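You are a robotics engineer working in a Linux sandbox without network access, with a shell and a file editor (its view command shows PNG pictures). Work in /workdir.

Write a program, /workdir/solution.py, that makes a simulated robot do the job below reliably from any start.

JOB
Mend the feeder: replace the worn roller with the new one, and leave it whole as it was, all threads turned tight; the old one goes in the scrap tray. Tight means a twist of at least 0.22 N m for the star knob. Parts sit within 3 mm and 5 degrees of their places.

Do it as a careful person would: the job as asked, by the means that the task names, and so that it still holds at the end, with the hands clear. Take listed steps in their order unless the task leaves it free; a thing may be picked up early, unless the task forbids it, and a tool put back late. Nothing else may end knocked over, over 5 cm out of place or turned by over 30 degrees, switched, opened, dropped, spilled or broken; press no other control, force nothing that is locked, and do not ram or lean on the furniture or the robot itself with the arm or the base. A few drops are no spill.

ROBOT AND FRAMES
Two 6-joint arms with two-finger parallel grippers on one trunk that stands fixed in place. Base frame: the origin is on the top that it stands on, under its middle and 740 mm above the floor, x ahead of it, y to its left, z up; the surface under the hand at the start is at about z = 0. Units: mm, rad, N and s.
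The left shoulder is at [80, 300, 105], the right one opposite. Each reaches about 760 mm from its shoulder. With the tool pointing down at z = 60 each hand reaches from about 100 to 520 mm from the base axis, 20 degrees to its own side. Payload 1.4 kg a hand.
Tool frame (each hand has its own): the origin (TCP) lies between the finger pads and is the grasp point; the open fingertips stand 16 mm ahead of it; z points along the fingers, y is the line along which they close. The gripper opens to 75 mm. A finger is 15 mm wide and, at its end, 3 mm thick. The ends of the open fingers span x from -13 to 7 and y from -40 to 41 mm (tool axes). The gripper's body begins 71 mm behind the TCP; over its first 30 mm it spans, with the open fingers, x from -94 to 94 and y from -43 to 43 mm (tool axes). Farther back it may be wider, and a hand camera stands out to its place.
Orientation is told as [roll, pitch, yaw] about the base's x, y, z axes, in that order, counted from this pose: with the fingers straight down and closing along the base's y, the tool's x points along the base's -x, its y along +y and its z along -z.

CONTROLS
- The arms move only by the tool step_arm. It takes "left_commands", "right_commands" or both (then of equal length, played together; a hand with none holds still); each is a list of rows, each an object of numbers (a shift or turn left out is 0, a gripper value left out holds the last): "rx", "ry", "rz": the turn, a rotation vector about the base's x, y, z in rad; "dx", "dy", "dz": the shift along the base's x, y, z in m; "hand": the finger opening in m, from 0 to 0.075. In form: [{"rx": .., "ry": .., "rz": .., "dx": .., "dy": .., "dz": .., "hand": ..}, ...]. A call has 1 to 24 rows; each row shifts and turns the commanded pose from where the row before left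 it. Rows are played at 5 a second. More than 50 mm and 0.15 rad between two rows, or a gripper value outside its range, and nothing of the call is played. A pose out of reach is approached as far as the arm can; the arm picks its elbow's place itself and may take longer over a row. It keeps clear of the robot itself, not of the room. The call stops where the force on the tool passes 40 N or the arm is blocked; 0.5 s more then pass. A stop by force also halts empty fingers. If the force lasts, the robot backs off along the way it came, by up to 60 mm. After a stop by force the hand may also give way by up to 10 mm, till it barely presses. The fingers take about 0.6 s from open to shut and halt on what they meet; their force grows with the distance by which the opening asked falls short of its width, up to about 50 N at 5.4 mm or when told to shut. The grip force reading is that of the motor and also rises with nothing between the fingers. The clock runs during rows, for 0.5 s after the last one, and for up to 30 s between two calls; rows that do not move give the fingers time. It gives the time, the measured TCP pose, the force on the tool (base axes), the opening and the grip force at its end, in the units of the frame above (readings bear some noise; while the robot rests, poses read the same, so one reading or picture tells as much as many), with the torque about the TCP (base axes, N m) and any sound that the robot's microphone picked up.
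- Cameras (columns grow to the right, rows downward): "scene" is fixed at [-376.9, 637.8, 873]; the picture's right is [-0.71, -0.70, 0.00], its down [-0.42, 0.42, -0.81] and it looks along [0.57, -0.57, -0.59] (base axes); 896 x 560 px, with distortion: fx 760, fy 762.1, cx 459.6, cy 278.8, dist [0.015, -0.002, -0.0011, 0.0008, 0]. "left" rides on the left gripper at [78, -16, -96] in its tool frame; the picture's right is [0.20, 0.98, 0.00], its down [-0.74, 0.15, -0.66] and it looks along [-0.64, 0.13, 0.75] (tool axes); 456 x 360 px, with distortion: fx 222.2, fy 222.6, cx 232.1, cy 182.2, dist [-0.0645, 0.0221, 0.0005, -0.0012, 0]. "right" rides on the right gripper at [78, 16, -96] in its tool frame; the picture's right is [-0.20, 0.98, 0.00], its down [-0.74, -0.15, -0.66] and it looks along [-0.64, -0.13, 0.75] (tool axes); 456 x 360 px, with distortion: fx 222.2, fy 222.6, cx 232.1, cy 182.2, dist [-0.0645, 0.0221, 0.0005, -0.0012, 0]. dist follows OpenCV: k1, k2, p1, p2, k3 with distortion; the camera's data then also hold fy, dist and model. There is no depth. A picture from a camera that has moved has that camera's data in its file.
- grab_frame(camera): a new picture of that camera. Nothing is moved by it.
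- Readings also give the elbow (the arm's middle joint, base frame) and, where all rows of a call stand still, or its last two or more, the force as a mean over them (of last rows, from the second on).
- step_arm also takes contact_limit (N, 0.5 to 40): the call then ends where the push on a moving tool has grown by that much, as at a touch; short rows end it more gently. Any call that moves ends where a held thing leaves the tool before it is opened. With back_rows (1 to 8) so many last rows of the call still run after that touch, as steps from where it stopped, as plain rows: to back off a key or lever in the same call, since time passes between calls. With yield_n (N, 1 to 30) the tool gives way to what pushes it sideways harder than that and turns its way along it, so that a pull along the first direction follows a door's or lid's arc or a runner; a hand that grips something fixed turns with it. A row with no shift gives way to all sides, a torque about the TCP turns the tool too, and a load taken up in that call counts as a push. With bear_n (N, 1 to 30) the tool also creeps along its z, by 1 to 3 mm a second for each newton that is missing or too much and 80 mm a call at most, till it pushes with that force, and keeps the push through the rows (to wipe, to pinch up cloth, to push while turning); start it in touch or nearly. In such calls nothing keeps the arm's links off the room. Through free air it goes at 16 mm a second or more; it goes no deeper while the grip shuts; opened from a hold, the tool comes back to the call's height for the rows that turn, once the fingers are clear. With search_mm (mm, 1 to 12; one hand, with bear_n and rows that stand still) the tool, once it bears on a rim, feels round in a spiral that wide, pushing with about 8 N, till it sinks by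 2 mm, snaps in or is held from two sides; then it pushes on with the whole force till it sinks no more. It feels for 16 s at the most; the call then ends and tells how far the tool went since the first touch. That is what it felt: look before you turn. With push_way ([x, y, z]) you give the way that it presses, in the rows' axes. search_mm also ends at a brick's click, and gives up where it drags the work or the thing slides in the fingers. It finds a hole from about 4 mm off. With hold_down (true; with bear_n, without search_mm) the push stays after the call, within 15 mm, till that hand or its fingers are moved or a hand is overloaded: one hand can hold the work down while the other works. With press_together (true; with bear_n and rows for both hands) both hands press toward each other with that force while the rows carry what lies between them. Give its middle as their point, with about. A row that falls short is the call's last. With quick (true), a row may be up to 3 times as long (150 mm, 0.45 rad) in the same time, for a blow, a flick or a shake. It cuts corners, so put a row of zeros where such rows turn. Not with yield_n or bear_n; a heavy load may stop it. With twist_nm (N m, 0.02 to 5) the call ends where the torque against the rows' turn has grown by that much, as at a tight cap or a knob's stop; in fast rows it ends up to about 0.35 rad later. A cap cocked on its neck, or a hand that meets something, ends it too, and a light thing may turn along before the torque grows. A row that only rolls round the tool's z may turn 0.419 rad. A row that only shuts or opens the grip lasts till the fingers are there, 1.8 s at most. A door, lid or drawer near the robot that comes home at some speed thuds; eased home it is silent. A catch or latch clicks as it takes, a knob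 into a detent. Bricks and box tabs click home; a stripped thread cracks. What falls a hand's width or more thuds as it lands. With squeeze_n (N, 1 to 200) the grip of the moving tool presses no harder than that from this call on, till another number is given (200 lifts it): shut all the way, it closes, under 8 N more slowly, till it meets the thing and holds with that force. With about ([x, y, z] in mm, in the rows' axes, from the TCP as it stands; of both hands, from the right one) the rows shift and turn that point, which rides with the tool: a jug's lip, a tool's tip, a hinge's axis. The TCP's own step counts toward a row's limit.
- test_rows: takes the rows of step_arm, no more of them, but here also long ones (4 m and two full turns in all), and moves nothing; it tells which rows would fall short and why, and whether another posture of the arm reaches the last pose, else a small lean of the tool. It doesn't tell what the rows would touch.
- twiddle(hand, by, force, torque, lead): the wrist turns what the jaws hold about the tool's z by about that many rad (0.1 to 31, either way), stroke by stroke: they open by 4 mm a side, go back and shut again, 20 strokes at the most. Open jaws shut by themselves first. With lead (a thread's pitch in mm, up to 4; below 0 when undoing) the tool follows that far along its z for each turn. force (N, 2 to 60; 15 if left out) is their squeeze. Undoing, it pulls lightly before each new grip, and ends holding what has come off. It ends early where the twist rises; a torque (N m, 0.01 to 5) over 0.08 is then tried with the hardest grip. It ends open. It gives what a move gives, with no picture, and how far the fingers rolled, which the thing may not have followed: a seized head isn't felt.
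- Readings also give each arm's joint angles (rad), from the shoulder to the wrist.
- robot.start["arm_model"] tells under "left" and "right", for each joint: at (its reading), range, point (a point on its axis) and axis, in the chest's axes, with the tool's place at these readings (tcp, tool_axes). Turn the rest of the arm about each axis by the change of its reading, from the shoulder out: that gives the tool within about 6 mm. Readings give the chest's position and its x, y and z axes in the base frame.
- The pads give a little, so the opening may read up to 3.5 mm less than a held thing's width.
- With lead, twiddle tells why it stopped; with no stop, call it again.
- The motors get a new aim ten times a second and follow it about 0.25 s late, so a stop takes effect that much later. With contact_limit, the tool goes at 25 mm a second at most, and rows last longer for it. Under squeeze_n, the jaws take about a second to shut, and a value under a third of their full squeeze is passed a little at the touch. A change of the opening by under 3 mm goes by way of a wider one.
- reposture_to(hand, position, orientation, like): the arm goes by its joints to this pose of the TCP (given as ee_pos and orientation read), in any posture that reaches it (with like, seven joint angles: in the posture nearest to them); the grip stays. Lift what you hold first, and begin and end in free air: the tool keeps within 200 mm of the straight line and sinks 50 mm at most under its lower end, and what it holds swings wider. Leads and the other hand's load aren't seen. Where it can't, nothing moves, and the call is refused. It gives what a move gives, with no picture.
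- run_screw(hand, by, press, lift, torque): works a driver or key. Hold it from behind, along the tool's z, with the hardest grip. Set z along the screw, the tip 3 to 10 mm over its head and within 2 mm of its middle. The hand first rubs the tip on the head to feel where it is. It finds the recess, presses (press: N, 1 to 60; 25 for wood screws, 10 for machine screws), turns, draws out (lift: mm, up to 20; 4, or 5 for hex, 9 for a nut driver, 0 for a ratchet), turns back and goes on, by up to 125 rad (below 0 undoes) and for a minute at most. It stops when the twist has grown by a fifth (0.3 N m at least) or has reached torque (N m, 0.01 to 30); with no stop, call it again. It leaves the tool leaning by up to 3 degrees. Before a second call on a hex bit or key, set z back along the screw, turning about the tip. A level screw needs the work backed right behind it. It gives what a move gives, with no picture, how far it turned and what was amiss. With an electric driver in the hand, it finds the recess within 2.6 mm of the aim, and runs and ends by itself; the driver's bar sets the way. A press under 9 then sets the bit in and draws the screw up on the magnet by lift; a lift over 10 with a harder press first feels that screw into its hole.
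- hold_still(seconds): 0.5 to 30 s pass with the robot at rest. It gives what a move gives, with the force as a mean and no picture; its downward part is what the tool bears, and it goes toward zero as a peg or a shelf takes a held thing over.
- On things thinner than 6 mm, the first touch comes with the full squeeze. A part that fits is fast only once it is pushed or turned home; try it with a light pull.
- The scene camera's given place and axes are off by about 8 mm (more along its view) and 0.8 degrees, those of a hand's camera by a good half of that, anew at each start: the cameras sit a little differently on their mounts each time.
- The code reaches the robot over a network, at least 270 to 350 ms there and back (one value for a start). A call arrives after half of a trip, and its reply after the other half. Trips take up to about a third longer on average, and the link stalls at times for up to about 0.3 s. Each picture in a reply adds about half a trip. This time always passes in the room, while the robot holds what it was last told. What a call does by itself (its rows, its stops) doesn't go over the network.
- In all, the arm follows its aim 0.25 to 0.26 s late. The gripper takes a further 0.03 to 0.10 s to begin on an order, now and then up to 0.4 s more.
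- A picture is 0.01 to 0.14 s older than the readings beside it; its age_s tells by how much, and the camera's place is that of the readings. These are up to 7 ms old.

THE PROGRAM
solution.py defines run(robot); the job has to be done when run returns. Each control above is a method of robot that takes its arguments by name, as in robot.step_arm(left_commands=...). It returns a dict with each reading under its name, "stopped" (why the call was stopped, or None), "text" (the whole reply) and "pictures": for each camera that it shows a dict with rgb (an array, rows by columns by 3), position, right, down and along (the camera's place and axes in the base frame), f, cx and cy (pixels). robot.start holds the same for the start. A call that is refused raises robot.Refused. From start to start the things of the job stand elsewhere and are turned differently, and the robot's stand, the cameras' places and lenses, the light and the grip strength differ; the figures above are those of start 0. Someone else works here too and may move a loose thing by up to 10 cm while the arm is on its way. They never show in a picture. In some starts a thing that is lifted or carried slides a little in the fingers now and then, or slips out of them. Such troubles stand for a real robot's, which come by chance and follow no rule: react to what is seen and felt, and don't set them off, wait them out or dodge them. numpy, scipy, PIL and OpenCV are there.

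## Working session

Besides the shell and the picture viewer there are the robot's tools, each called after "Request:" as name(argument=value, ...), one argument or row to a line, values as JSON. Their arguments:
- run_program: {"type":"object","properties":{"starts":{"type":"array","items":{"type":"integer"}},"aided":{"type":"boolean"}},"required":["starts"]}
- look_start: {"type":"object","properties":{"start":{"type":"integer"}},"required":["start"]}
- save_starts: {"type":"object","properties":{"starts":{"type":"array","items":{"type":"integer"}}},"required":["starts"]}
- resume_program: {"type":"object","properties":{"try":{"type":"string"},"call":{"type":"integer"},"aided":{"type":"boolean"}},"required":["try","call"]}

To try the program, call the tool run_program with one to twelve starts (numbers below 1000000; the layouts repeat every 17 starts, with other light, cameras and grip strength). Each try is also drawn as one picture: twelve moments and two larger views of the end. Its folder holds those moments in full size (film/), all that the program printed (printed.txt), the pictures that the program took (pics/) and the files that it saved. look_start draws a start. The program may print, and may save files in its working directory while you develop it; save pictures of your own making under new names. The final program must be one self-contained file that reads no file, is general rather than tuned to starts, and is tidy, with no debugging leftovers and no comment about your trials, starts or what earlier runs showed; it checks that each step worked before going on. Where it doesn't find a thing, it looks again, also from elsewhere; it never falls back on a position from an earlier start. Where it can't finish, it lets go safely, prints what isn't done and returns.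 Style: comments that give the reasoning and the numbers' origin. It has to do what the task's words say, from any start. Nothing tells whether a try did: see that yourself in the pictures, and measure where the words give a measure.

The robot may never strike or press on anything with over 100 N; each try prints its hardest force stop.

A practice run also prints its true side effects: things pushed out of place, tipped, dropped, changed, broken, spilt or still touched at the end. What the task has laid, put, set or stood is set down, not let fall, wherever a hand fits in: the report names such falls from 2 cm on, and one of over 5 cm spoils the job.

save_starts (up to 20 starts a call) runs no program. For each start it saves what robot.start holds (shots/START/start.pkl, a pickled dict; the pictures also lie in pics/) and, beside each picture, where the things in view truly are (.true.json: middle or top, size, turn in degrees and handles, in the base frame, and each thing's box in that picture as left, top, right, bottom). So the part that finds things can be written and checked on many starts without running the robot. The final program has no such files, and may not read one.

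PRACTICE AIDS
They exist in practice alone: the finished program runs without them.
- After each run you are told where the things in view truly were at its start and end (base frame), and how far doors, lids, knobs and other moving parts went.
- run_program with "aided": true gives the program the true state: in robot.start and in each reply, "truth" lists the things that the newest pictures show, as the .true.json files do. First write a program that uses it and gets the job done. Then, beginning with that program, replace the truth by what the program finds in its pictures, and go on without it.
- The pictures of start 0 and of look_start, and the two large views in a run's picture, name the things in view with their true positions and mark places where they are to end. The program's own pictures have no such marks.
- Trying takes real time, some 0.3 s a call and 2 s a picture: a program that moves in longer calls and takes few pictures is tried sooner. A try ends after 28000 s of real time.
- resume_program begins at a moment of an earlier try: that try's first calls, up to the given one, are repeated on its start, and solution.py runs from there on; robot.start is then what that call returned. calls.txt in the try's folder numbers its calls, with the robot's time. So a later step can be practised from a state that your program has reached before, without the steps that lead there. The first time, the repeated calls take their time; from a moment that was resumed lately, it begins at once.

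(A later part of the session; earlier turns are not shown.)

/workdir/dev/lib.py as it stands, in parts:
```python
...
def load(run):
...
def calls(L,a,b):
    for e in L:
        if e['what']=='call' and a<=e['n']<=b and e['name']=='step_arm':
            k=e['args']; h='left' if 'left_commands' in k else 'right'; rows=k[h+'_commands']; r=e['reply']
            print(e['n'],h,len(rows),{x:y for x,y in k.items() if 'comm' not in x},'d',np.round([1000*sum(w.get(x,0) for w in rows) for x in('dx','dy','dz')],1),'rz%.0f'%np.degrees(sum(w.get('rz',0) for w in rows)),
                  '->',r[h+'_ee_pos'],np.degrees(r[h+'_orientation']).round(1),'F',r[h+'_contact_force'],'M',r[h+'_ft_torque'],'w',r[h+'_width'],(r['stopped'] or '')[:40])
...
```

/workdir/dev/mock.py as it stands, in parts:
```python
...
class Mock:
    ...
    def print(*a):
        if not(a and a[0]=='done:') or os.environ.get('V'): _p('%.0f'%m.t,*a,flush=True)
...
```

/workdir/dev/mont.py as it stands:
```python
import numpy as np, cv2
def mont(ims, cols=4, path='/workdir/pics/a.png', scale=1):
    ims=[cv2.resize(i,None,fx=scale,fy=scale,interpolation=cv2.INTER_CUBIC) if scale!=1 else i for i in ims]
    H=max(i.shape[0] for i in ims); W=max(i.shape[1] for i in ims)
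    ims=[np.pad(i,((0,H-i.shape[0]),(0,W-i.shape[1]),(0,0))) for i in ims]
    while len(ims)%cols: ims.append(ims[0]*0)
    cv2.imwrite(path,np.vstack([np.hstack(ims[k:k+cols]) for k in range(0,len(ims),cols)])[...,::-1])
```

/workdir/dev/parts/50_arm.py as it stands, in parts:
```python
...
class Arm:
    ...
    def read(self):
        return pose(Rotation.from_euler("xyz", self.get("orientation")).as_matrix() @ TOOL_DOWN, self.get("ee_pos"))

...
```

```bash
cd /workdir; grep -l -i "slip" runs/*/printed.txt; grep -n -i -E "left the|slip" runs/*/trace.txt | head -20; python3 - <<'E'
exec(open('/workdir/dev/lib.py').read())
L=load('015_start26')
n=[e['n'] for e in L if e['what']=='call' and e['reply'].get('stopped') and 'torque' not in e['reply']['stopped']]; print(n)
calls(L,n[0]-4,n[0]+1); print([e['reply']['text'] for e in L if e['what']=='call' and e['n']==n[0]][0])
E
grep -h -o -E 'held [0-9.]+ \[[^]]*\]' runs/0[12]*/trace.txt | awk '{gsub(/[\[\]]/," "); if ($3>2.2||$3<-2.2||$5>2.2||$5<-2.2||$7>2||$7<-2) print}' | head -20
```

```text
runs/015_start26/printed.txt
runs/015_start26/trace.txt:68:323 #122 the worn roller slipped out of the fingers
runs/015_start26/trace.txt:69:324 #123    STOP stopped in row 1 (left hand): the held thing left the tool; the commanded pose is now the measured one
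[123]
120 left 1 {} d [-0.5  2.  -2.7] rz-0 -> [318.6, 298.9, 55.5] [ 2.3 -0.1 73.5] F [-0.7, 0.4, 0.4] M [-0.06, 0.03, -0.01] w 66.0 
121 left 1 {} d [0. 0. 0.] rz0 -> [319.1, 299.2, 55.4] [ 2.2 -0.2 73.5] F [1.4, 1.0, 2.2] M [-0.01, 0.11, 0.03] w 46.0 
122 left 6 {'contact_limit': 30} d [ 3.9  0.7 84.4] rz0 -> [321.1, 298.9, 133.5] [ 2.2 -0.6 73.5] F [1.2, 0.5, -0.4] M [0.0, -0.02, -0.01] w 0.0 
123 left 1 {} d [ 1.7 -0.5 -4. ] rz-0 -> [321.6, 299.2, 133.7] [ 2.1 -0.7 73.5] F [0.0, 0.3, 0.9] M [-0.03, 0.0, 0.0] w 0.0 stopped in row 1 (left hand): the held t
124 left 1 {} d [0. 0. 0.] rz0 -> [321.6, 299.1, 133.7] [ 2.1 -0.7 73.5] F [-0.7, 0.7, -0.3] M [-0.03, 0.02, 0.02] w 48.2 
t: 323.7
left_ee_pos: [321.6, 299.2, 133.7]
left_orientation: [0.037, -0.012, 1.283]
left_contact_force: [0.0, 0.3, 0.9]
left_ft_torque: [-0.03, 0.0, 0.0]
left_width: 0.0
left_finger_force: 41.1
left_joint angles: [-0.134, 0.045, 0.0, 1.744, 1.382, 1.597, 1.148]
left_elbow: [92.2, 304.0, 368.9]
right_ee_pos: [175.8, -484.6, 175.9]
right_orientation: [0.002, -0.009, -1.005]
right_contact_force: [-0.1, -0.6, 0.2]
right_ft_torque: [-0.03, 0.0, 0.02]
right_width: 75.0
right_finger_force: 0.1
right_joint angles: [-1.011, -0.03, 0.0, 1.651, 1.511, 1.569, -0.003]
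right_elbow: [65.9, -310.0, 368.9]
left joints allow a turn about the tool's z of: [3.491, -0.873]
chest position: [-0.0, 0.0, 104.9]
chest axes: [[1.0, 0.0, 0.0], [0.0, 1.0, 0.0], [0.0, 0.0, 1.0]]
stopped in row 1 (left hand): the held thing left the tool; the commanded pose is now the measured one
held 0.86   1.37  0.19  2.98  0.    0.18 -0.21 
held 0.80   0.97  0.26  3.58  0.    0.69 -0.27 
held 0.50  -2.76 -0.12  0.03 -0.    0.88  0.64 
held 0.54  -3.29 -0.32  0.64 -0.    1.15  0.82 
held 0.59  -3.31 -0.45  0.76 -0.01  1.21  0.97 
held 0.55  -3.67 -0.58  1.1  -0.01  1.38  1.12 
held 0.54  -3.55 -0.64  1.02 -0.01  1.41  1.19 
held 0.55  -3.8  -0.51  1.3  -0.01  1.31  1.3  
held 0.55  -3.43 -0.55  0.99 -0.01  1.19  1.31 
held 0.59  -3.19 -0.56  0.75 -0.01  1.08  1.36 
held 0.57  -3.4  -0.49  0.92 -0.01  1.22  1.45 
held 0.54  -3.75 -0.54  1.21 -0.01  1.29  1.45 
held 0.53  -3.64 -0.52  1.15 -0.01  1.14  1.48 
held 0.56  -3.28 -0.6   0.84 -0.    1.15  1.43 
held 0.82   0.35 -0.3  -3.31  0.   -0.14  0.22 
held 0.52   0.47 -0.48 -3.64  0.   -0.14  0.29 
held 0.63   3.35 -0.45 -5.1  -0.01  0.92 -0.   
held 0.66   3.7  -0.45 -5.45 -0.03  0.94  0.05 
held 0.62   2.45 -0.22 -3.64  0.02  1.71 -0.05 
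held 0.61   3.07 -0.23 -4.74  0.02  1.4  -0.02 
```

```bash
cd /workdir; ls; ls dev dev/parts; cat dev/dev.sh; cat dev/wrap.py; cat solution.py; wc -l dev/parts/*
```

```text
dev
pics
runs
shots
solution.py
start0
dev:
Ts.pkl
Ts2.pkl
__pycache__
build.py
dev.sh
ed.py
fits.pkl
head.txt
lib.py
many.sh
many2.sh
mock.py
mont.py
parts
parts_013
parts_014
parts_015
parts_016
parts_018
parts_024
replay.py
spy.py
t_b.py
t_ba.py
t_ba2.py
t_cmd.py
t_col.py
t_crop.py
t_err.py
t_err2.py
t_find.py
t_find2.py
t_fing.py
t_fit.py
t_held.py
t_lay.py
t_loc.py
t_m2.py
t_model.py
t_mount.py
t_play.py
t_play2.py
t_reach.py
t_reach2.py
t_rect.py
t_refit.py
t_self.py
t_show.py
t_steer.py
t_steer2.py
t_tray.py
t_tri.py
t_truth.py
t_v1.py
t_z.py
wrap.py
xlib.py
xlib2.py
xlib3.py

dev/parts:
10_geom.py
20_cam.py
30_model.py
40_fit.py
45_find.py
50_arm.py
60_bench.py
70_scout.py
80_handle.py
85_knob.py
90_job.py
#!/bin/bash
# dev.sh [RESUME] [STOP] [FAULT]: makes solution.py the tracing wrapper
printf 'RESUME, STOP, FAULT = %s, %s, %s\nexec(open("/workdir/dev/wrap.py").read())\n' "${1:-None}" "${2:-None}" "${3:-None}" > /workdir/solution.py
# development wrapper: runs the parts with tracing and logs.  solution.py:  RESUME=None; exec(open('/workdir/dev/wrap.py').read())
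import sys,types,glob,time,pickle,builtins,traceback,os
S=types.ModuleType('sol'); sys.modules['sol']=S; G=S.__dict__
for _f in sorted(glob.glob('/workdir/dev/parts/*.py')): exec(compile(open(_f).read(),_f,'exec'),G)
G['time']=time; exec(open('/workdir/dev/spy.py').read(),G)
np=S.np; np.set_printoptions(precision=2,suppress=True,linewidth=200)
KINDS={n:v for n,v in G.items() if isinstance(v,S.Kind)}
SHARED={**KINDS,**{n+'.solids':k.solids for n,k in KINDS.items()},'FRAME':S.FRAME}
class Rec:
    def __init__(s,robot): s.r=robot; s.Refused=robot.Refused; s.start=robot.start; s.n=0; s.t=robot.start.get('t',0); s.log=open('log.pkl','wb'); s.truth=robot.start.get('truth')
    def put(s,**e): pickle.dump(dict(e,n=s.n,t=s.t),s.log); s.log.flush()
    def __getattr__(s,name):
        def f(**k):
            r=getattr(s.r,name)(**k); s.n+=1; s.t=r.get('t',s.t); s.truth=r.get('truth',s.truth)
            s.put(what='call',name=name,args=k,reply={a:b for a,b in r.items() if a!='pictures' or name=='grab_frame'})
            if r.get('stopped'): G['print']('   STOP',r['stopped'])
            snd=[l for l in r.get('text','').split('\n') if 'sound' in l.lower() or 'heard' in l.lower()]
            if snd: G['print']('   SOUND',snd)
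            return r
        return f
def kname(k): return next(n for n,v in KINDS.items() if v is k)
def run(robot):
    rec=Rec(robot); out=open('trace.txt','w')
    def pr(*a):
        line=f'{rec.t:.0f} #{rec.n} '+' '.join(map(str,a)); out.write(line+'\n'); out.flush()
        if not str(a[0]).startswith(' '): builtins.print(line)
    G['print']=pr; SHARED['robot']=rec
    rec.put(what='start',start=robot.start)
    _look=S.Scout.look
    def look(self,arm,rough=False):
        before=arm.true(); v=_look(self,arm,rough); sh,tu=S.gap(before,arm.true())
        rec.put(what='look',side=arm.side,T=v.T,fixed=v.fixed,tool=arm.true(),mount=arm.mount,width=arm.width(),errors=arm.errors,frame=self.bench.frame.T,held=arm.held and arm.held.name,in_hand=arm.in_hand,
                parts=[(p.name,kname(p.kind),p.state,p.T) for p in self.bench.parts])
        pr('     look',arm.side,'fixed' if v.fixed else 'NOT FIXED','%.2f/%d'%G.get('last_fit',(0,0)),'moved',sh.round(1),np.degrees(tu).round(1),
           *(['held %.2f'%G.get('held_fit',-1),S.twist_of(arm.in_hand@S.inv(arm.taken_as),S.GRIP_POINT)*[1,1,1,57,57,57]] if arm.held else []))
        return v
    S.Scout.look=look
    _align=S.align
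    def align(*a,**k):
        f=_align(*a,**k)
        if k.get('camera'): G['last_fit']=(f.share,f.count)
        if a[1] and a[1][0].name=='held' and len(a[5])==5: G['held_fit']=f.share
        return f
    G['align']=align
    ids={id(v):n for n,v in SHARED.items()}
    class Pk(pickle.Pickler):
        def persistent_id(s,o): return ids.get(id(o))
    class Un(pickle.Unpickler):
        def persistent_load(s,n): return SHARED[n]
    _see=S.Job.see_through
    def see(self,step,*parts):
        if step.__name__ in('take_off','scrap','put_on'):
            if id(self.first_views) not in ids: pickle.dump(self.first_views,open('first.pkl','wb')); ids[id(self.first_views)]='first'
            k=[s[1:] for s in _steps(self)].index((step,*parts)); Pk(open(f'state_{rec.n}.pkl','wb')).dump((k,self.__dict__)); pr('  STATE',k,'call',rec.n)
        return _see(self,step,*parts)
    _steps=S.Job.steps; S.Job.see_through=see
    if RESUME:
        SHARED['first']=pickle.load(open(os.path.dirname(RESUME)+'/first.pkl','rb'))
        k,d=Un(open(RESUME,'rb')).load()
        if 'left_ee_pos' in robot.start and robot.start['t']>d['link'].reading['t']+2:
            d['link'].reading=robot.start
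            for a in d['arms']: a.aim=a.read(); a.command=a.read()
        for n,v in S.Bench([a.foot for a in d['arms']]).__dict__.items(): d['bench'].__dict__.setdefault(n,v)
        S.Job.__init__=lambda self,robot: self.__dict__.update(d); S.Job.survey=lambda self:None; S.Job.steps=lambda self:_steps(self)[k:STOP]
    t=time.time()
    try: S.run(rec)
    except Exception: pr(traceback.format_exc())
    pr('END real %.0f cpu %.0f'%(time.time()-t,time.process_time()))
RESUME, STOP, FAULT = None, None, None
exec(open("/workdir/dev/wrap.py").read())
   132 dev/parts/10_geom.py
   101 dev/parts/20_cam.py
   171 dev/parts/30_model.py
   231 dev/parts/40_fit.py
   138 dev/parts/45_find.py
   298 dev/parts/50_arm.py
   200 dev/parts/60_bench.py
   294 dev/parts/70_scout.py
   323 dev/parts/80_handle.py
   191 dev/parts/85_knob.py
   151 dev/parts/90_job.py
  2230 total
```

```bash
cd /workdir; cat dev/head.txt; cat dev/build.py
```

```text
"""Mends the feeder: takes off the knobs, the bar and the worn roller's collar, scraps the worn roller, and
builds it all up again with the new one. Lengths are in mm, angles in rad, poses are 4x4 matrices.

The arms read degrees wrong, so every close picture is fitted to the feeder's known outline and corrects
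them. Every step checks its result and can be begun again from the state that it finds."""
import glob,re
text=open('/workdir/dev/head.txt').read()+'\n\n\n'.join(open(f).read().strip('\n') for f in sorted(glob.glob('/workdir/dev/parts/*.py')))+'\n'
compile(text,'solution.py','exec'); open('/workdir/solution.py','w').write(text); print(text.count('\n'),'lines')
```

Request:
run_program(
  starts=[31,27,40,41],
)

```text
start 31: the program ran to its end; ended at 810 s after 327 calls; force stops 1, the hardest at 40 N; side effects: none; picture: runs/026_start31/film.png
truly, at the start (base frame, mm): rubber roller middle [370.0, 110.0, 43.0], turned -90.0 degrees; brass collar middle [370.0, 110.0, 73.0], turned -90.0 degrees; new roller middle [273.0, 200.0, 21.0], turned -72.0 degrees; brass collar middle [370.0, 50.0, 73.0], turned -90.0 degrees; rubber roller middle [370.0, -10.0, 43.0], turned -90.0 degrees; brass collar middle [370.0, -10.0, 73.0], turned -90.0 degrees; bridge bar middle [370.0, 50.0, 90.0], turned -90.0 degrees; star knob middle [370.0, 165.0, 110.0], turned -90.0 degrees; star knob middle [370.0, -65.0, 110.0], turned -90.0 degrees; worn roller middle [370.0, 50.0, 43.0], turned -90.0 degrees; scrap tray top [416.0, -234.0, 4.0], turned -66.0 degrees; scrap tray middle [416.0, -234.0, 18.0], turned -66.0 degrees; leaflet middle [667.0, 106.0, 133.0], turned -88.0 degrees; edge band roll middle [700.0, -450.0, 11.0], turned -65.0 degrees
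truly, at the end (base frame, mm): rubber roller middle [370.0, 110.0, 43.0], turned -90.0 degrees; brass collar middle [370.0, 110.0, 73.0], turned -90.0 degrees; new roller middle [370.0, 50.0, 43.0], turned 72.0 degrees; brass collar middle [370.0, 50.0, 73.0], turned 177.0 degrees; rubber roller middle [370.0, -10.0, 43.0], turned -90.0 degrees; brass collar middle [370.0, -10.0, 73.0], turned -90.0 degrees; bridge bar middle [369.0, 51.0, 90.0], turned -90.0 degrees; star knob middle [370.0, 165.0, 110.0], turned -30.0 degrees; star knob middle [370.0, -65.0, 110.0], turned -24.0 degrees; worn roller middle [419.0, -234.0, 25.0], turned -136.0 degrees; scrap tray top [416.0, -234.0, 4.0], turned -66.0 degrees; scrap tray middle [416.0, -234.0, 18.0], turned -66.0 degrees
141 #48 done: take off the left knob
274 #92 done: take off the right knob
307 #110 done: take off the bar
333 #125 done: take off the collar
377 #143 done: put the worn roller in the scrap tray
426 #164 the left hand met something
476 #196 done: put on the new roller
510 #220 done: put on the collar
542 #243 done: put on the bar
677 #284 done: put on the right knob
804 #326 done: put on the left knob
810 #327 END real 1108 cpu 54

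start 27: the program ran to its end; ended at 751 s after 303 calls; force stops 0; side effects: none; picture: runs/026_start27/film.png
truly, at the start (base frame, mm): rubber roller middle [370.0, 110.0, 43.0], turned -90.0 degrees; new roller middle [354.0, 341.0, 21.0], turned 130.0 degrees; rubber roller middle [370.0, -10.0, 43.0], turned -90.0 degrees; bridge bar middle [370.0, 50.0, 90.0], turned -90.0 degrees; star knob middle [370.0, 165.0, 110.0], turned -90.0 degrees; star knob middle [370.0, -65.0, 110.0], turned -90.0 degrees; worn roller middle [370.0, 50.0, 43.0], turned -90.0 degrees; scrap tray top [209.0, -226.0, 4.0], turned -54.0 degrees; scrap tray middle [209.0, -226.0, 18.0], turned -54.0 degrees; leaflet middle [623.0, 18.0, 133.0], turned -86.0 degrees; edge band roll middle [700.0, -450.0, 11.0], turned -65.0 degrees
truly, at the end (base frame, mm): rubber roller middle [370.0, 110.0, 43.0], turned -90.0 degrees; brass collar middle [370.0, 110.0, 73.0], turned -90.0 degrees; new roller middle [370.0, 50.0, 43.0], turned -153.0 degrees; brass collar middle [370.0, 50.0, 73.0], turned -87.0 degrees; rubber roller middle [370.0, -10.0, 43.0], turned -90.0 degrees; brass collar middle [370.0, -10.0, 73.0], turned -90.0 degrees; bridge bar middle [369.0, 51.0, 90.0], turned -90.0 degrees; star knob middle [370.0, 165.0, 110.0], turned -26.0 degrees; star knob middle [370.0, -65.0, 110.0], turned -25.0 degrees; worn roller middle [212.0, -201.0, 25.0], turned -120.0 degrees; scrap tray top [209.0, -226.0, 4.0], turned -54.0 degrees; scrap tray middle [209.0, -226.0, 18.0], turned -54.0 degrees
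144 #49 done: take off the left knob
276 #92 done: take off the right knob
311 #110 done: take off the bar
343 #129 done: take off the collar
386 #163 done: put the worn roller in the scrap tray
422 #182 done: put on the new roller
456 #205 done: put on the collar
486 #224 done: put on the bar
614 #262 done: put on the right knob
744 #302 done: put on the left knob
751 #303 END real 1002 cpu 49

start 40: the program ran to its end; ended at 655 s after 261 calls; force stops 0; side effects: none; picture: runs/026_start40/film.png
truly, at the start (base frame, mm): rubber roller middle [370.0, 310.0, 43.0], turned -90.0 degrees; brass collar middle [370.0, 310.0, 73.0], turned -90.0 degrees; new roller middle [350.0, 496.0, 21.0], turned 10.0 degrees; brass collar middle [370.0, 250.0, 73.0], turned -90.0 degrees; rubber roller middle [370.0, 190.0, 43.0], turned -90.0 degrees; brass collar middle [370.0, 190.0, 73.0], turned -90.0 degrees; bridge bar middle [370.0, 250.0, 90.0], turned -90.0 degrees; star knob middle [370.0, 365.0, 110.0], turned -90.0 degrees; star knob middle [370.0, 135.0, 110.0], turned -90.0 degrees; worn roller middle [370.0, 250.0, 43.0], turned -90.0 degrees; leaflet middle [571.0, 175.0, 133.0], turned -85.0 degrees; scrap tray middle [300.0, -91.0, 18.0], turned -72.0 degrees; edge band roll middle [700.0, -250.0, 11.0], turned -65.0 degrees
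truly, at the end (base frame, mm): rubber roller middle [370.0, 310.0, 43.0], turned -90.0 degrees; brass collar middle [370.0, 310.0, 73.0], turned -90.0 degrees; new roller middle [370.0, 250.0, 43.0], turned -109.0 degrees; brass collar middle [370.0, 250.0, 73.0], turned -100.0 degrees; rubber roller middle [370.0, 190.0, 43.0], turned -90.0 degrees; brass collar middle [370.0, 190.0, 73.0], turned -90.0 degrees; bridge bar middle [369.0, 251.0, 90.0], turned -90.0 degrees; star knob middle [370.0, 365.0, 110.0], turned -50.0 degrees; star knob middle [370.0, 135.0, 110.0], turned -30.0 degrees; worn roller middle [300.0, -89.0, 25.0], turned -29.0 degrees; scrap tray middle [300.0, -91.0, 18.0], turned -72.0 degrees
133 #46 done: take off the left knob
243 #78 done: take off the right knob
268 #96 done: take off the bar
294 #112 done: take off the collar
324 #127 done: put the worn roller in the scrap tray
360 #147 done: put on the new roller
384 #163 done: put on the collar
412 #182 done: put on the bar
528 #219 done: put on the right knob
651 #260 done: put on the left knob
655 #261 END real 907 cpu 39

start 41: the program ran to its end; ended at 751 s after 301 calls; force stops 0; side effects: none; picture: runs/026_start41/film.png
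truly, at the start (base frame, mm): rubber roller middle [370.0, 110.0, 43.0], turned -90.0 degrees; brass collar middle [370.0, 110.0, 73.0], turned -90.0 degrees; new roller middle [242.0, 107.0, 21.0], turned 20.0 degrees; brass collar middle [370.0, 50.0, 73.0], turned -90.0 degrees; rubber roller middle [370.0, -10.0, 43.0], turned -90.0 degrees; brass collar middle [370.0, -10.0, 73.0], turned -90.0 degrees; bridge bar middle [370.0, 50.0, 90.0], turned -90.0 degrees; star knob middle [370.0, 165.0, 110.0], turned -90.0 degrees; star knob middle [370.0, -65.0, 110.0], turned -90.0 degrees; worn roller middle [370.0, 50.0, 43.0], turned -90.0 degrees; scrap tray top [255.0, -141.0, 4.0], turned -117.0 degrees; scrap tray middle [255.0, -141.0, 18.0], turned -117.0 degrees; leaflet middle [558.0, 46.0, 133.0], turned -93.0 degrees; edge band roll middle [700.0, -450.0, 11.0], turned -65.0 degrees
truly, at the end (base frame, mm): rubber roller middle [370.0, 110.0, 43.0], turned -90.0 degrees; brass collar middle [370.0, 110.0, 73.0], turned -90.0 degrees; new roller middle [370.0, 50.0, 43.0], turned -6.0 degrees; brass collar middle [370.0, 50.0, 73.0], turned 62.0 degrees; rubber roller middle [370.0, -10.0, 43.0], turned -90.0 degrees; brass collar middle [370.0, -10.0, 73.0], turned -90.0 degrees; bridge bar middle [369.0, 51.0, 90.0], turned -90.0 degrees; star knob middle [370.0, 165.0, 110.0], turned -25.0 degrees; star knob middle [370.0, -65.0, 110.0], turned -26.0 degrees; worn roller middle [256.0, -136.0, 25.0], turned -74.0 degrees; scrap tray top [255.0, -140.0, 4.0], turned -117.0 degrees; scrap tray middle [255.0, -140.0, 18.0], turned -117.0 degrees
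144 #48 done: take off the left knob
278 #92 done: take off the right knob
317 #114 done: take off the bar
348 #133 done: take off the collar
378 #149 done: put the worn roller in the scrap tray
409 #168 done: put on the new roller
441 #187 done: put on the collar
479 #214 done: put on the bar
616 #259 done: put on the right knob
744 #300 done: put on the left knob
751 #301 END real 999 cpu 42
```

```bash
cd /workdir; awk '$2>="#143" ' runs/026_start31/trace.txt | sed -n '1,5p' >/dev/null; grep -n "#14[3-9] \|#1[5-9][0-9] " runs/026_start31/trace.txt | cut -c1-220
```

```text
78:377 #143      look right fixed 0.59/44 moved [ 0.2 -0.5 -0.2] [-0.  -0.1 -0.1]
79:377 #143    track worn roller _ -> True  
80:377 #143    put right <[425.4, -231.4, 3.7] y-45 t0> -> None  
81:377 #143 done: put the worn roller in the scrap tray
82:377 #143   STATE 5 call 143
83:377 #143    plan new roller _ _ None -> (left,<[0.0, 0.0, 37.0] y-75 t0>)  
84:389 #146      look left fixed 0.90/178 moved [ 0.5 -0.2  0.5] [-0.1 -0.2  0.1]
85:389 #146    track new roller _ -> True  
86:392 #148      look left fixed 0.86/118 moved [ 0.  -0.1  0.2] [-0.1 -0.   0.1]
87:397 #152      look left fixed 0.90/140 moved [-0.5 -1.7  0.1] [-0.   0.  -0.2] held 0.91 [0.86 0.42 0.33 0.05 0.26 0.02]
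88:397 #152    take left new roller <[0.0, 0.0, 37.0] y-75 t0> -> None  
89:404 #153    carry left _ -> (_,<[372.9, 50.2, 22.0] y150 t0>)  
90:404 #154      look left fixed 0.82/191 moved [ 0.1  1.  -0.3] [ 0.1 -0.1  0.2] held 0.94 [ 0.76  0.51  0.4   0.08  0.09 -0.02]
91:407 #157      look left fixed 0.85/228 moved [ 0.3 -0.5  0.1] [-0.1  0.   0.1] held 0.93 [0.74 0.49 0.48 0.08 0.18 0.01]
92:407 #157    line_up left <[372.9, 50.2, 22.0] y150 t0> -> None  
93:409 #158    push_to left <[372.9, 50.2, 22.0] y150 t0> 89.00 2 -> True  
94:413 #159    STOP stopped in row 15 (left hand): the force on the tool changed by as much as was asked; the commanded pose now lies on the row's line, as far along as the tool got
95:419 #160    feel_around left <[372.9, 50.2, 47.3] y150 t0> -> None  
96:421 #161    STOP stopped in row 7 (left hand): the force on the tool changed by as much as was asked; the commanded pose now lies on the row's line, as far along as the tool got
97:421 #161    push_to left <[372.9, 50.2, 22.0] y150 t0> 22.00 6 -> False  
98:424 #163      look left fixed 0.89/306 moved [-0.6 -1.8 -2. ] [-0.1 -0.1 -0.3] held 0.66 [ 1.34  0.24 -0.15  0.1   2.33 -0.05]
99:426 #164    STOP stopped in row 3 (left hand): the force on the tool passed its limit at 40 N (the readings are from after the stop); the commanded pose is now the measured one
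100:426 #164 the left hand met something
101:432 #166    carry left _ -> (_,<[165.0, 120.0, 0.0] y15 t0>)  
102:432 #167      look left fixed 0.77/184 moved [-0.3  1.3 -0.4] [0.1 0.1 0. ] held 0.60 [ 0.97  0.29  1.16  0.13  6.98 -0.41]
103:442 #173      look left fixed 0.87/183 moved [-0.   0.4 -0. ] [ 0.  -0.1  0. ]
104:442 #173    track new roller _ -> True  
105:442 #173    put left <[165.0, 120.0, 0.0] y15 t0> -> None  
106:442 #174    plan new roller _ _ None -> (left,<[0.0, 0.0, 37.0] y-75 t0>)  
107:445 #176      look left fixed 0.86/142 moved [ 0.4 -0.9  0.2] [-0.1 -0.  -0.2]
108:445 #176    track new roller _ -> True  
109:448 #178      look left fixed 0.92/91 moved [-0.1 -0.5 -0.3] [ 0.  -0.  -0.1]
110:454 #182      look left fixed 0.85/135 moved [ 0.1 -0.2 -0.3] [-0.1 -0.   0. ] held 0.91 [-0.58  0.39  0.02  0.02  0.31 -0.03]
111:454 #182    take left new roller <[0.0, 0.0, 37.0] y-75 t0> -> None  
112:460 #183    carry left _ -> (_,<[372.9, 50.2, 22.0] y150 t0>)  
113:460 #184      look left fixed 0.87/224 moved [-0.8 -0.5 -0.1] [ 0.   0.  -0.1] held 0.93 [-0.75  0.55  0.24 -0.    0.19 -0.01]
114:462 #186      look left fixed 0.82/220 moved [-0.3  0.2 -0.2] [0. 0. 0.] held 0.93 [-0.76  0.52  0.25  0.01  0.21 -0.02]
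115:465 #190      look left fixed 0.84/223 moved [0.9 1.3 0.2] [ 0.1 -0.   0.1] held 0.93 [-0.74  0.53  0.22  0.01  0.23 -0.04]
116:467 #192      look left fixed 0.83/220 moved [ 0.3  0.3 -0. ] [0.  0.  0.1] held 0.93 [-0.74  0.54  0.23  0.01  0.2  -0.06]
117:467 #192    line_up left <[372.9, 50.2, 22.0] y150 t0> -> None  
118:469 #193    push_to left <[372.9, 50.2, 22.0] y150 t0> 89.00 2 -> True  
119:473 #194    push_to left <[372.9, 50.2, 22.0] y150 t0> 22.00 6 -> True  
120:476 #196    insert left -> None  
121:476 #196 done: put on the new roller
122:476 #196   STATE 6 call 196
123:476 #196    plan collar _ _ None -> (left,<[0.0, 0.0, 20.0] y15 t0>)  
124:480 #198      look left fixed 0.79/218 moved [ 0.1 -0.5  0.4] [-0.  -0.2 -0.1]
125:480 #198    track collar _ -> True  
```

```bash
cd /workdir; cat dev/parts/10_geom.py dev/parts/50_arm.py
```

```text
from itertools import chain, combinations, product

import numpy as np
import cv2
from scipy.spatial import ConvexHull
from scipy.spatial.transform import Rotation

# ---------------------------------------------------------------- poses (4x4, mm and rad)

UP = np.array([0.0, 0.0, 1.0])
TOOL_DOWN = np.diag([-1.0, 1.0, -1.0])      # the tool's axes at orientation [0, 0, 0]


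def rot(vector):
    return cv2.Rodrigues(np.asarray(vector, float))[0]


def rotvec(matrix):
    return Rotation.from_matrix(matrix).as_rotvec()


def pose(axes=None, place=(0, 0, 0)):
    T = np.eye(4)
    if axes is not None:
        T[:3, :3] = axes
    T[:3, 3] = place
    return T


def inv(T):
    return pose(T[:3, :3].T, -T[:3, :3].T @ T[:3, 3])


def apply(T, points):
    return np.asarray(points, float) @ T[:3, :3].T + T[:3, 3]


def shifted(T, by):
    return pose(T[:3, :3], T[:3, 3] + by)


def unit(v):
    v = np.asarray(v, float)
    return v / np.maximum(np.linalg.norm(v, axis=-1, keepdims=True), 1e-12)


def wrap(angle, period=2 * np.pi):
    return (angle + period / 2) % period - period / 2


def tool_pose(place, yaw=0.0, lean=0.0):
    """Fingers down, turned by yaw, then leaned about their closing line (over 0: tips away from the camera)."""
    return pose(rot(yaw * UP) @ rot([0, -lean, 0]) @ TOOL_DOWN, place)


def yaw_of(T):
    """A tool's or a part's turn about the vertical, told by its y axis: the line that the grip closes along."""
    return np.arctan2(-T[0, 1], T[1, 1])


def upright(place, yaw=0.0):
    return pose(rot(yaw * UP), place)


def tilt_of(T):
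    return np.arccos(np.clip(T[2, 2], -1, 1))


def gap(A, B):
    """Shift and turn, both in base axes, that lead from pose A to pose B."""
    return B[:3, 3] - A[:3, 3], rotvec(B[:3, :3] @ A[:3, :3].T)


# ---------------------------------------------------------------- kinematics

class Chain:
    """One arm's joints as robot.start["arm_model"] tells them, moved into the base frame."""

    def __init__(self, model, chest):
        used = [i for i, axis in enumerate(model["axis"]) if np.linalg.norm(axis) > 0.5]
        self.used = used
        self.rest = np.array(model["at"])[used]
        self.range = np.array(model["range"])[used]
        self.points = np.array(model["point"])[used] + chest
        self.axes = unit(np.array(model["axis"])[used])
        u, _, vt = np.linalg.svd(np.array(model["tool_axes"]).T)
        self.tool = pose(u @ vt, np.array(model["tcp"]) + chest)

    def forward(self, q):
        """The tool's pose, and each joint's point and axis."""
        R, t = np.eye(3), np.zeros(3)
        points, axes = np.empty((6, 3)), np.empty((6, 3))
        for i in range(6):
            points[i], axes[i] = R @ self.points[i] + t, R @ self.axes[i]
            step = rot(self.axes[i] * (q[i] - self.rest[i]))
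            t = t + R @ (self.points[i] - step @ self.points[i])
            R = R @ step
        return pose(R, t) @ self.tool, points, axes

    @staticmethod
    def jacobian(T, points, axes):
        return np.vstack([np.cross(axes, T[:3, 3] - points).T, axes.T])

    def first_guess(self, T):
        q = self.rest.copy()
        offset = T[:3, 3] - self.points[0]
        heading = np.arctan2(offset[1], offset[0])
        rest = self.tool[:3, 3] - self.points[0]
        q[0] += (heading - np.arctan2(rest[1], rest[0])) * self.axes[0, 2]
        q[5] += wrap(yaw_of(T) - heading) * np.sign(self.axes[5, 2])
        return q

    def solve(self, T, near=None):
        """Joint angles for a tool pose in the elbow-up posture, ranges not minded; None if too far."""
        q = self.first_guess(T) if near is None else near
        weight = np.array([1, 1, 1, 200, 200, 200.0])
        for _ in range(25):
            now, points, axes = self.forward(q)
            miss = np.concatenate(gap(now, T)) * weight
            if np.linalg.norm(miss) < 0.05:
                return q
            J = self.jacobian(now, points, axes) * weight[:, None]
            step = np.linalg.solve(J.T @ J + 4 * np.eye(6), J.T @ miss)
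            q = q + step / max(1.0, np.abs(step).max() / 0.4)
        return None

    def room(self, q):
        """The least way (rad) that any joint has left; below 0 if out of reach."""
        return -1.0 if q is None else float(min((q - self.range[:, 0]).min(), (self.range[:, 1] - q).min()))

    def rates(self, q):
        return self.jacobian(*self.forward(q))

# ---------------------------------------------------------------- one arm

class Trouble(Exception):
    """A step that did not work."""


TURNING_ROOM = 200      # nearer to its foot than this, a hand that turns may swing its camera against the arm


def as_row(shift, turn, width=None):
    row = dict(zip(("dx", "dy", "dz", "rx", "ry", "rz"), map(float, np.r_[shift / 1000, turn])))
    return row if width is None else dict(row, hand=float(np.clip(width, 0, 75)) / 1000)


class Arm:
    """Moves one arm in true coordinates. Its readings are off by degrees, mostly through offsets in
    the wrist's joints; a Kalman filter learns these from pictures of the feeder."""

    # Spread of the filter's unknowns: joints 1 and 4 to 6 (rad), shift (mm) and tilt (rad) of the
    # arm's foot, shift and turn of the tool, sag of joints 2 to 4, and a rest that holds only nearby.
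    SPREAD = np.array([0.015, 0.035, 0.03, 0.055] + [16, 16, 1.5] + [0.012] * 2 + [0.8] * 3 + [0.004] * 3
                      + [0.005] * 3 + [0.8] * 3 + [0.004] * 3)

    # How far each joint's friction lets it trail the command (rad), measured on small moves.
    PLAY = np.array([2.5, 8.5, 7.5, 3.3, 3, 3.3]) / 1000

    def __init__(self, link, side):
        self.link, self.side = link, side
        start = link.reading
        self.chain = Chain(start["arm_model"][side], np.array(start["chest position"]))
        self.foot = self.chain.points[0] * [1, 1, 0]
        self.mount = inv(self.read()) @ View(start["pictures"][side]).given
        self.start_rates = self.chain.rates(self.chain.rest)[:3, 3:]
        self.errors, self.doubt = np.zeros(len(self.SPREAD)), np.diag(self.SPREAD ** 2)
        self.last_fix = self.read()
        # Where the tool should read, each joint's lead on that, and where the rows so far have put the command.
        self.aim, self.slack, self.command = self.read(), np.zeros(6), self.read()
        self.spare = 0.012      # the way (rad) that the command leaves to each joint
        self.fell_short = self.too_near = False      # the last call ended early; it did so to spare the robot itself
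        self.held, self.closed_to = None, None
        self.in_hand = self.taken_as = self.settled_as = None      # its pose in the tool: now, at first, since it last slid
        self.calibrated = False

    def get(self, name):
        return self.link.reading[f"{self.side}_{name}"]

    def read(self):
        return pose(Rotation.from_euler("xyz", self.get("orientation")).as_matrix() @ TOOL_DOWN, self.get("ee_pos"))

    def joints(self):
        return np.array(self.get("joint angles"))[self.chain.used]

    def width(self):
        return self.get("width")

    # -- from readings to the truth and back

    def nearness(self, T):
        shift, turn = gap(self.last_fix, T)
        return np.exp(-(np.linalg.norm(shift) + 100 * np.linalg.norm(turn)) / 80)

    def error_rates(self, q, nearness):
        """How each unknown shifts and turns the tool (a twist about the TCP) at joint angles q."""
        T, points, axes = self.chain.forward(q)
        J, tcp, none = self.chain.jacobian(T, points, axes), T[:3, 3], np.zeros((3, 3))
        wrist = J[:, 3:] - np.vstack([self.start_rates, none])     # the TCP reads right in the start pose
        tilt = np.vstack([np.cross(np.eye(3)[:2], tcp - points[0]).T, np.eye(3)[:, :2]])
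        masses = [(points[1] + points[2]) / 2, (points[2] + points[3]) / 2, (points[5] + tcp) / 2]
        sag = [J[:, k] * sum(np.cross(m - points[k], -UP) @ axes[k] for m in masses[k - 1:]) / 400 for k in (1, 2, 3)]
        return np.column_stack([J[:, 0], wrist, np.eye(6)[:, :3], tilt, np.vstack([T[:3, :3], none]),
                                np.vstack([none, T[:3, :3]]), *sag, np.eye(6) * nearness])

    def true(self):
        return self.as_true(self.read(), self.joints())

    def as_read(self, T):
        """What the arm will read when the tool is truly at T."""
        guess, q = T, None
        for _ in range(2):
            q = self.chain.solve(guess, q)
            twist = self.error_rates(self.joints() if q is None else q, self.nearness(guess)) @ self.errors
            guess = pose(rot(-twist[3:]) @ T[:3, :3], T[:3, 3] - twist[:3])
        return guess

    def as_true(self, T, q):
        return twist_pose(self.error_rates(q, self.nearness(T)) @ self.errors, T[:3, 3]) @ T

    def settle_doubt(self):
        """Lets the nearby rest fade by the way gone since the last fix; returns the rates here."""
        keep = np.r_[np.ones(len(self.errors) - 6), np.full(6, self.nearness(self.read()))]
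        self.errors = self.errors * keep
        self.doubt = self.doubt * np.outer(keep, keep) + np.diag((1 - keep ** 2) * self.SPREAD ** 2)
        self.doubt[-6:, -6:] += np.diag([0.3] * 3 + [0.001] * 3) ** 2
        self.last_fix = self.read()
        return self.error_rates(self.joints(), 1.0)

    def learn(self, rates, twist, info):
        """Takes in that a picture, with this information, moved the tool by this twist from true()."""
        before = rates @ self.doubt @ rates.T
        self.errors = self.errors + self.doubt @ rates.T @ np.linalg.solve(before, twist)
        gain = self.doubt @ rates.T @ np.linalg.solve(np.eye(6) + info @ before, info)
        self.doubt = self.doubt - gain @ rates @ self.doubt
        self.doubt = (self.doubt + self.doubt.T) / 2

    def doubt_feeder(self, T, turn):
        """Allows for a feeder that is turned from T by about this much: to the arm, that is a turn of
        its first joint and a shift of its foot."""
        way = np.zeros(len(self.errors))
        way[0], way[4:6] = self.chain.axes[0, 2], np.cross(UP, self.foot - T[:3, 3])[:2]
        self.doubt = self.doubt + turn ** 2 * np.outer(way, way)

    def shed_error(self):
        """Drops the errors of the first joint and the foot's place, which are truly the feeder's, and
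        gives the motion that this makes of all that the arm has measured."""
        error = twist_pose(np.r_[self.errors[4:6], 0, self.chain.axes[0] * self.errors[0]], self.foot)
        self.errors[[0, 4, 5]] = 0
        return inv(error)

    # -- reach

    def heading(self, place):
        return np.arctan2(place[1] - self.foot[1], place[0] - self.foot[0])

    def distance(self, place):
        return np.linalg.norm((np.asarray(place) - self.foot)[..., :2], axis=-1)

    def around(self, heading, distance, z):
        return self.foot + [distance * np.cos(heading), distance * np.sin(heading), z]

    def room(self, q):
        """The least way (rad) that any joint has left. The controller keeps the readings within their
        ranges; the true angles meet their stops 0.04 beyond, which comes first where a joint reads low."""
        room = self.chain.room(q)
        if 0 < room < 0.2:
            true = q + np.linalg.solve(self.chain.rates(q), self.error_rates(q, 0.0) @ self.errors)
            room = min(room, self.chain.room(true) + 0.025)
        return room

    def reaches(self, T, room=0.04, spare=0.0):
        """Whether a true pose is in reach (with a spare lean), with room left for later corrections."""
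        return self.room(self.chain.solve(self.leaned(self.as_read(T), spare))) > room

    def let_near(self, T):
        """Whether the controller lets the hand come to a true pose. It keeps the hand some 40 mm off the
        robot itself, so it is asked wherever the hand comes within 140 mm of a foot's or the post's axis."""
        points = apply(T, self.skin(75))[:, None, :2]
        if np.linalg.norm(points - self.foot[:2] * [[1, 1], [1, -1], [0, 0]], axis=2).min() > 140:
            return True
        T, heading = self.as_read(T), self.heading(T[:3, 3])
        halfway = (heading + self.heading(self.command[:3, 3])) / 2
        way = [self.command, tool_pose(self.around(halfway, 220, 175), halfway),
               pose(T[:3, :3], self.around(heading, max(self.distance(T[:3, 3]), TURNING_ROOM), T[2, 3] + 60)), T]
        rows = [as_row(*gap(a, b)) for a, b in zip(way, way[1:])]
        falling_short = self.link.call("test_rows", **{f"{self.side}_commands": rows})["text"].partition("(")[0]
        return str(len(rows)) not in falling_short

    def leaned(self, T, angle, pivot=None):
        """The pose with the fingers leaned away from the arm's foot, which gains reach and height.
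        It turns about the pivot (tool frame), or about the TCP."""
        axis = np.cross(unit((T[:3, 3] - self.foot) * [1, 1, 0]), UP)
        return twist_pose(np.r_[0, 0, 0, axis * angle], T[:3, 3] if pivot is None else apply(T, pivot)) @ T

    def least_lean(self, T, room=0.02, pivot=None, most=0.7):
        """The least outward lean at which a pose (as read) leaves each joint this much room, with
        the joint angles there; (inf, None) where no lean up to the most helps."""
        low, high = 0.0, np.inf
        for angle in [a for a in (0.0, 0.05, 0.15, 0.3, 0.5) if a < most] + [most]:
            q = self.chain.solve(self.leaned(T, angle, pivot))
            if self.room(q) >= room:
                high = angle
                break
            low = angle
        if high > most:
            return np.inf, None
        while high - low > 0.008:
            middle = (low + high) / 2
            trial = self.chain.solve(self.leaned(T, middle, pivot), q)
            low, high, q = (low, middle, trial) if self.room(trial) >= room else (middle, high, q)
        return high, q

    # -- moving

    def play(self, rows, **options):
        """Plays rows of (shift in mm, turn, opening in mm or None)."""
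        commands = [as_row(*row) for row in rows]
        for shift, turn, _ in rows:
            self.command = pose(rot(turn) @ self.command[:3, :3], self.command[:3, 3] + shift)
        for first in range(0, len(commands), 24):
            reply = self.link.call("step_arm", **{f"{self.side}_commands": commands[first:first + 24]}, **options)
            self.fell_short, self.too_near = "out of reach" in reply["text"], "would meet" in reply["text"]
            self.spare += 0.015 * (self.fell_short and not self.too_near)
            if reply["stopped"] or self.fell_short:
                self.aim, self.slack, self.command = self.read(), np.zeros(6), self.read()
                return False
        return True

    def drive(self, steps, **options):
        """Goes on from the last command through steps of (pose as read, opening), a row each where
        the row limits allow. Each joint is led by its play in the way that it moves."""
        pivot = self.in_hand[:3, 3] if self.held else None
        longest = 3.0 if options.get("quick") else 1.0
        aim, slack, rows = self.aim, self.slack, []
        command = twist_pose(self.chain.rates(self.joints()) @ slack, aim[:3, 3]) @ aim
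        # Sag and friction keep the true command up to 10 mm off that; it is the one that must stay in reach.
        lead, lead_turn = gap(command, self.command)

        def commanded(T):
            return pose(rot(lead_turn) @ T[:3, :3], T[:3, 3] + lead)

        before = self.chain.solve(commanded(aim), self.joints())
        for aim, width in steps:
            lean, q = self.least_lean(commanded(aim), self.spare, pivot)
            if q is None:
                raise Trouble(f"the {self.side} arm cannot reach {np.round(aim[:3, 3])}")
            aim = self.leaned(aim, lean, pivot)
            moved = q - (q if before is None else before)
            slack, before = np.where(np.abs(moved) > 0.0015, np.sign(moved) * self.PLAY, slack), q
            goal = twist_pose(self.chain.rates(q) @ slack, aim[:3, 3]) @ aim
            shift, turn = gap(command, goal)
            count = int(np.ceil(max(np.linalg.norm(shift) / 48, np.linalg.norm(turn) / 0.146, 1e-6) / longest))
            rows += [(shift / count, turn / count, width)] * count
            command = goal
        self.aim, self.slack = aim, slack
        return self.play(rows, **options)

    def anchor(self):
        """In free air the tool is where it has been told to be: this takes up sag and load."""
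        self.aim = self.read()

    def line(self, start, goal, pace):
        """Steps along a straight line between two poses (as read), at most pace mm each."""
        shift, turn = gap(start, goal)
        count = int(np.ceil(max(np.linalg.norm(shift) / pace, np.linalg.norm(turn) / 0.12, 1e-6)))
        return [(pose(rot(turn * k / count) @ start[:3, :3], start[:3, 3] + shift * k / count), None)
                for k in range(1, count + 1)]

    def move(self, T, pace=20.0, **options):
        """Straight to a true pose, from free air."""
        self.anchor()
        return self.press(T, pace, **options)

    def press(self, T, pace=5.0, **options):
        """The same from the last command, so that the way that a contact holds back is not added again."""
        return self.drive(self.line(self.aim, self.as_read(T), pace), **options)

    def grip(self, width, **options):
        return self.play([(np.zeros(3), np.zeros(3), width)], **options)

    def hold(self, part, in_hand, width):
        self.held, self.closed_to, part.state = part, width, "held"
        self.in_hand = self.taken_as = self.settled_as = in_hand

    def items(self, T=None):
        """The gripper and what it holds, as they stand now or with the tool at T."""
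        T = self.true() if T is None else T
        held = [Item("held", self.held.solids, T @ self.in_hand)] if self.held else []
        return gripper_items(T, self.width()) + held

    def skin(self, width):
        """Points all over the gripper (tool frame), with its camera: a 20 mm cube, just behind the lens, on a stalk."""
        camera = apply(self.mount, [0, 0, -10])
        return np.vstack([BODY_SKIN, camera + BALL * 0.45, np.linspace([16, 0, -98], camera + 8 * UP, 8)]
                         + [FINGER_SKIN[side] + [0, side * width / 2, 0] for side in (-1, 1)])

    def links(self):
        """The arm from its foot to its wrist, and its camera, for what it hides or could be taken for."""
        _, joints, axes = self.chain.forward(self.joints())
        bend = unit(np.cross(axes[2], joints[3] - joints[2]))
        ends = np.vstack([self.foot, joints[1:3], joints[2] + 60 * bend * np.sign(bend[2]), joints[3:]])      # the forearm is cranked
        limbs = [Solid(np.vstack([a + BALL, b + BALL]), "black") for a, b in zip(ends, ends[1:])]
        limbs.append(Solid((self.true() @ self.mount)[:3, 3] + BALL / 2, "black"))
        return [Item("robot", limbs, np.eye(4)), Item("robot", FOOT_PLATE, pose(None, self.foot))]


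class Link:
    """The robot, with its newest reading and the bench's colour in each camera."""

    def __init__(self, robot):
        self.robot, self.reading, self.bench = robot, robot.start, {}

    def call(self, control, **arguments):
        try:
            reply = getattr(self.robot, control)(**arguments)
        except self.robot.Refused as refusal:
            raise Trouble(f"{control} was refused: {refusal}") from None
        if "left_ee_pos" in reply:
            self.reading = reply
        return reply

    def view(self, camera, picture=None):
        view = View(picture or self.call("grab_frame", camera=camera)["pictures"][camera])
        raw = log_colour(view.rgb)
        bench = bench_colour(view, raw)
        if bench is not None:
            self.bench[camera] = bench
        view.colour = (raw - self.bench.get(camera, np.array([4.8, 0.18, -0.23]))).astype(np.float32)
        return view
```

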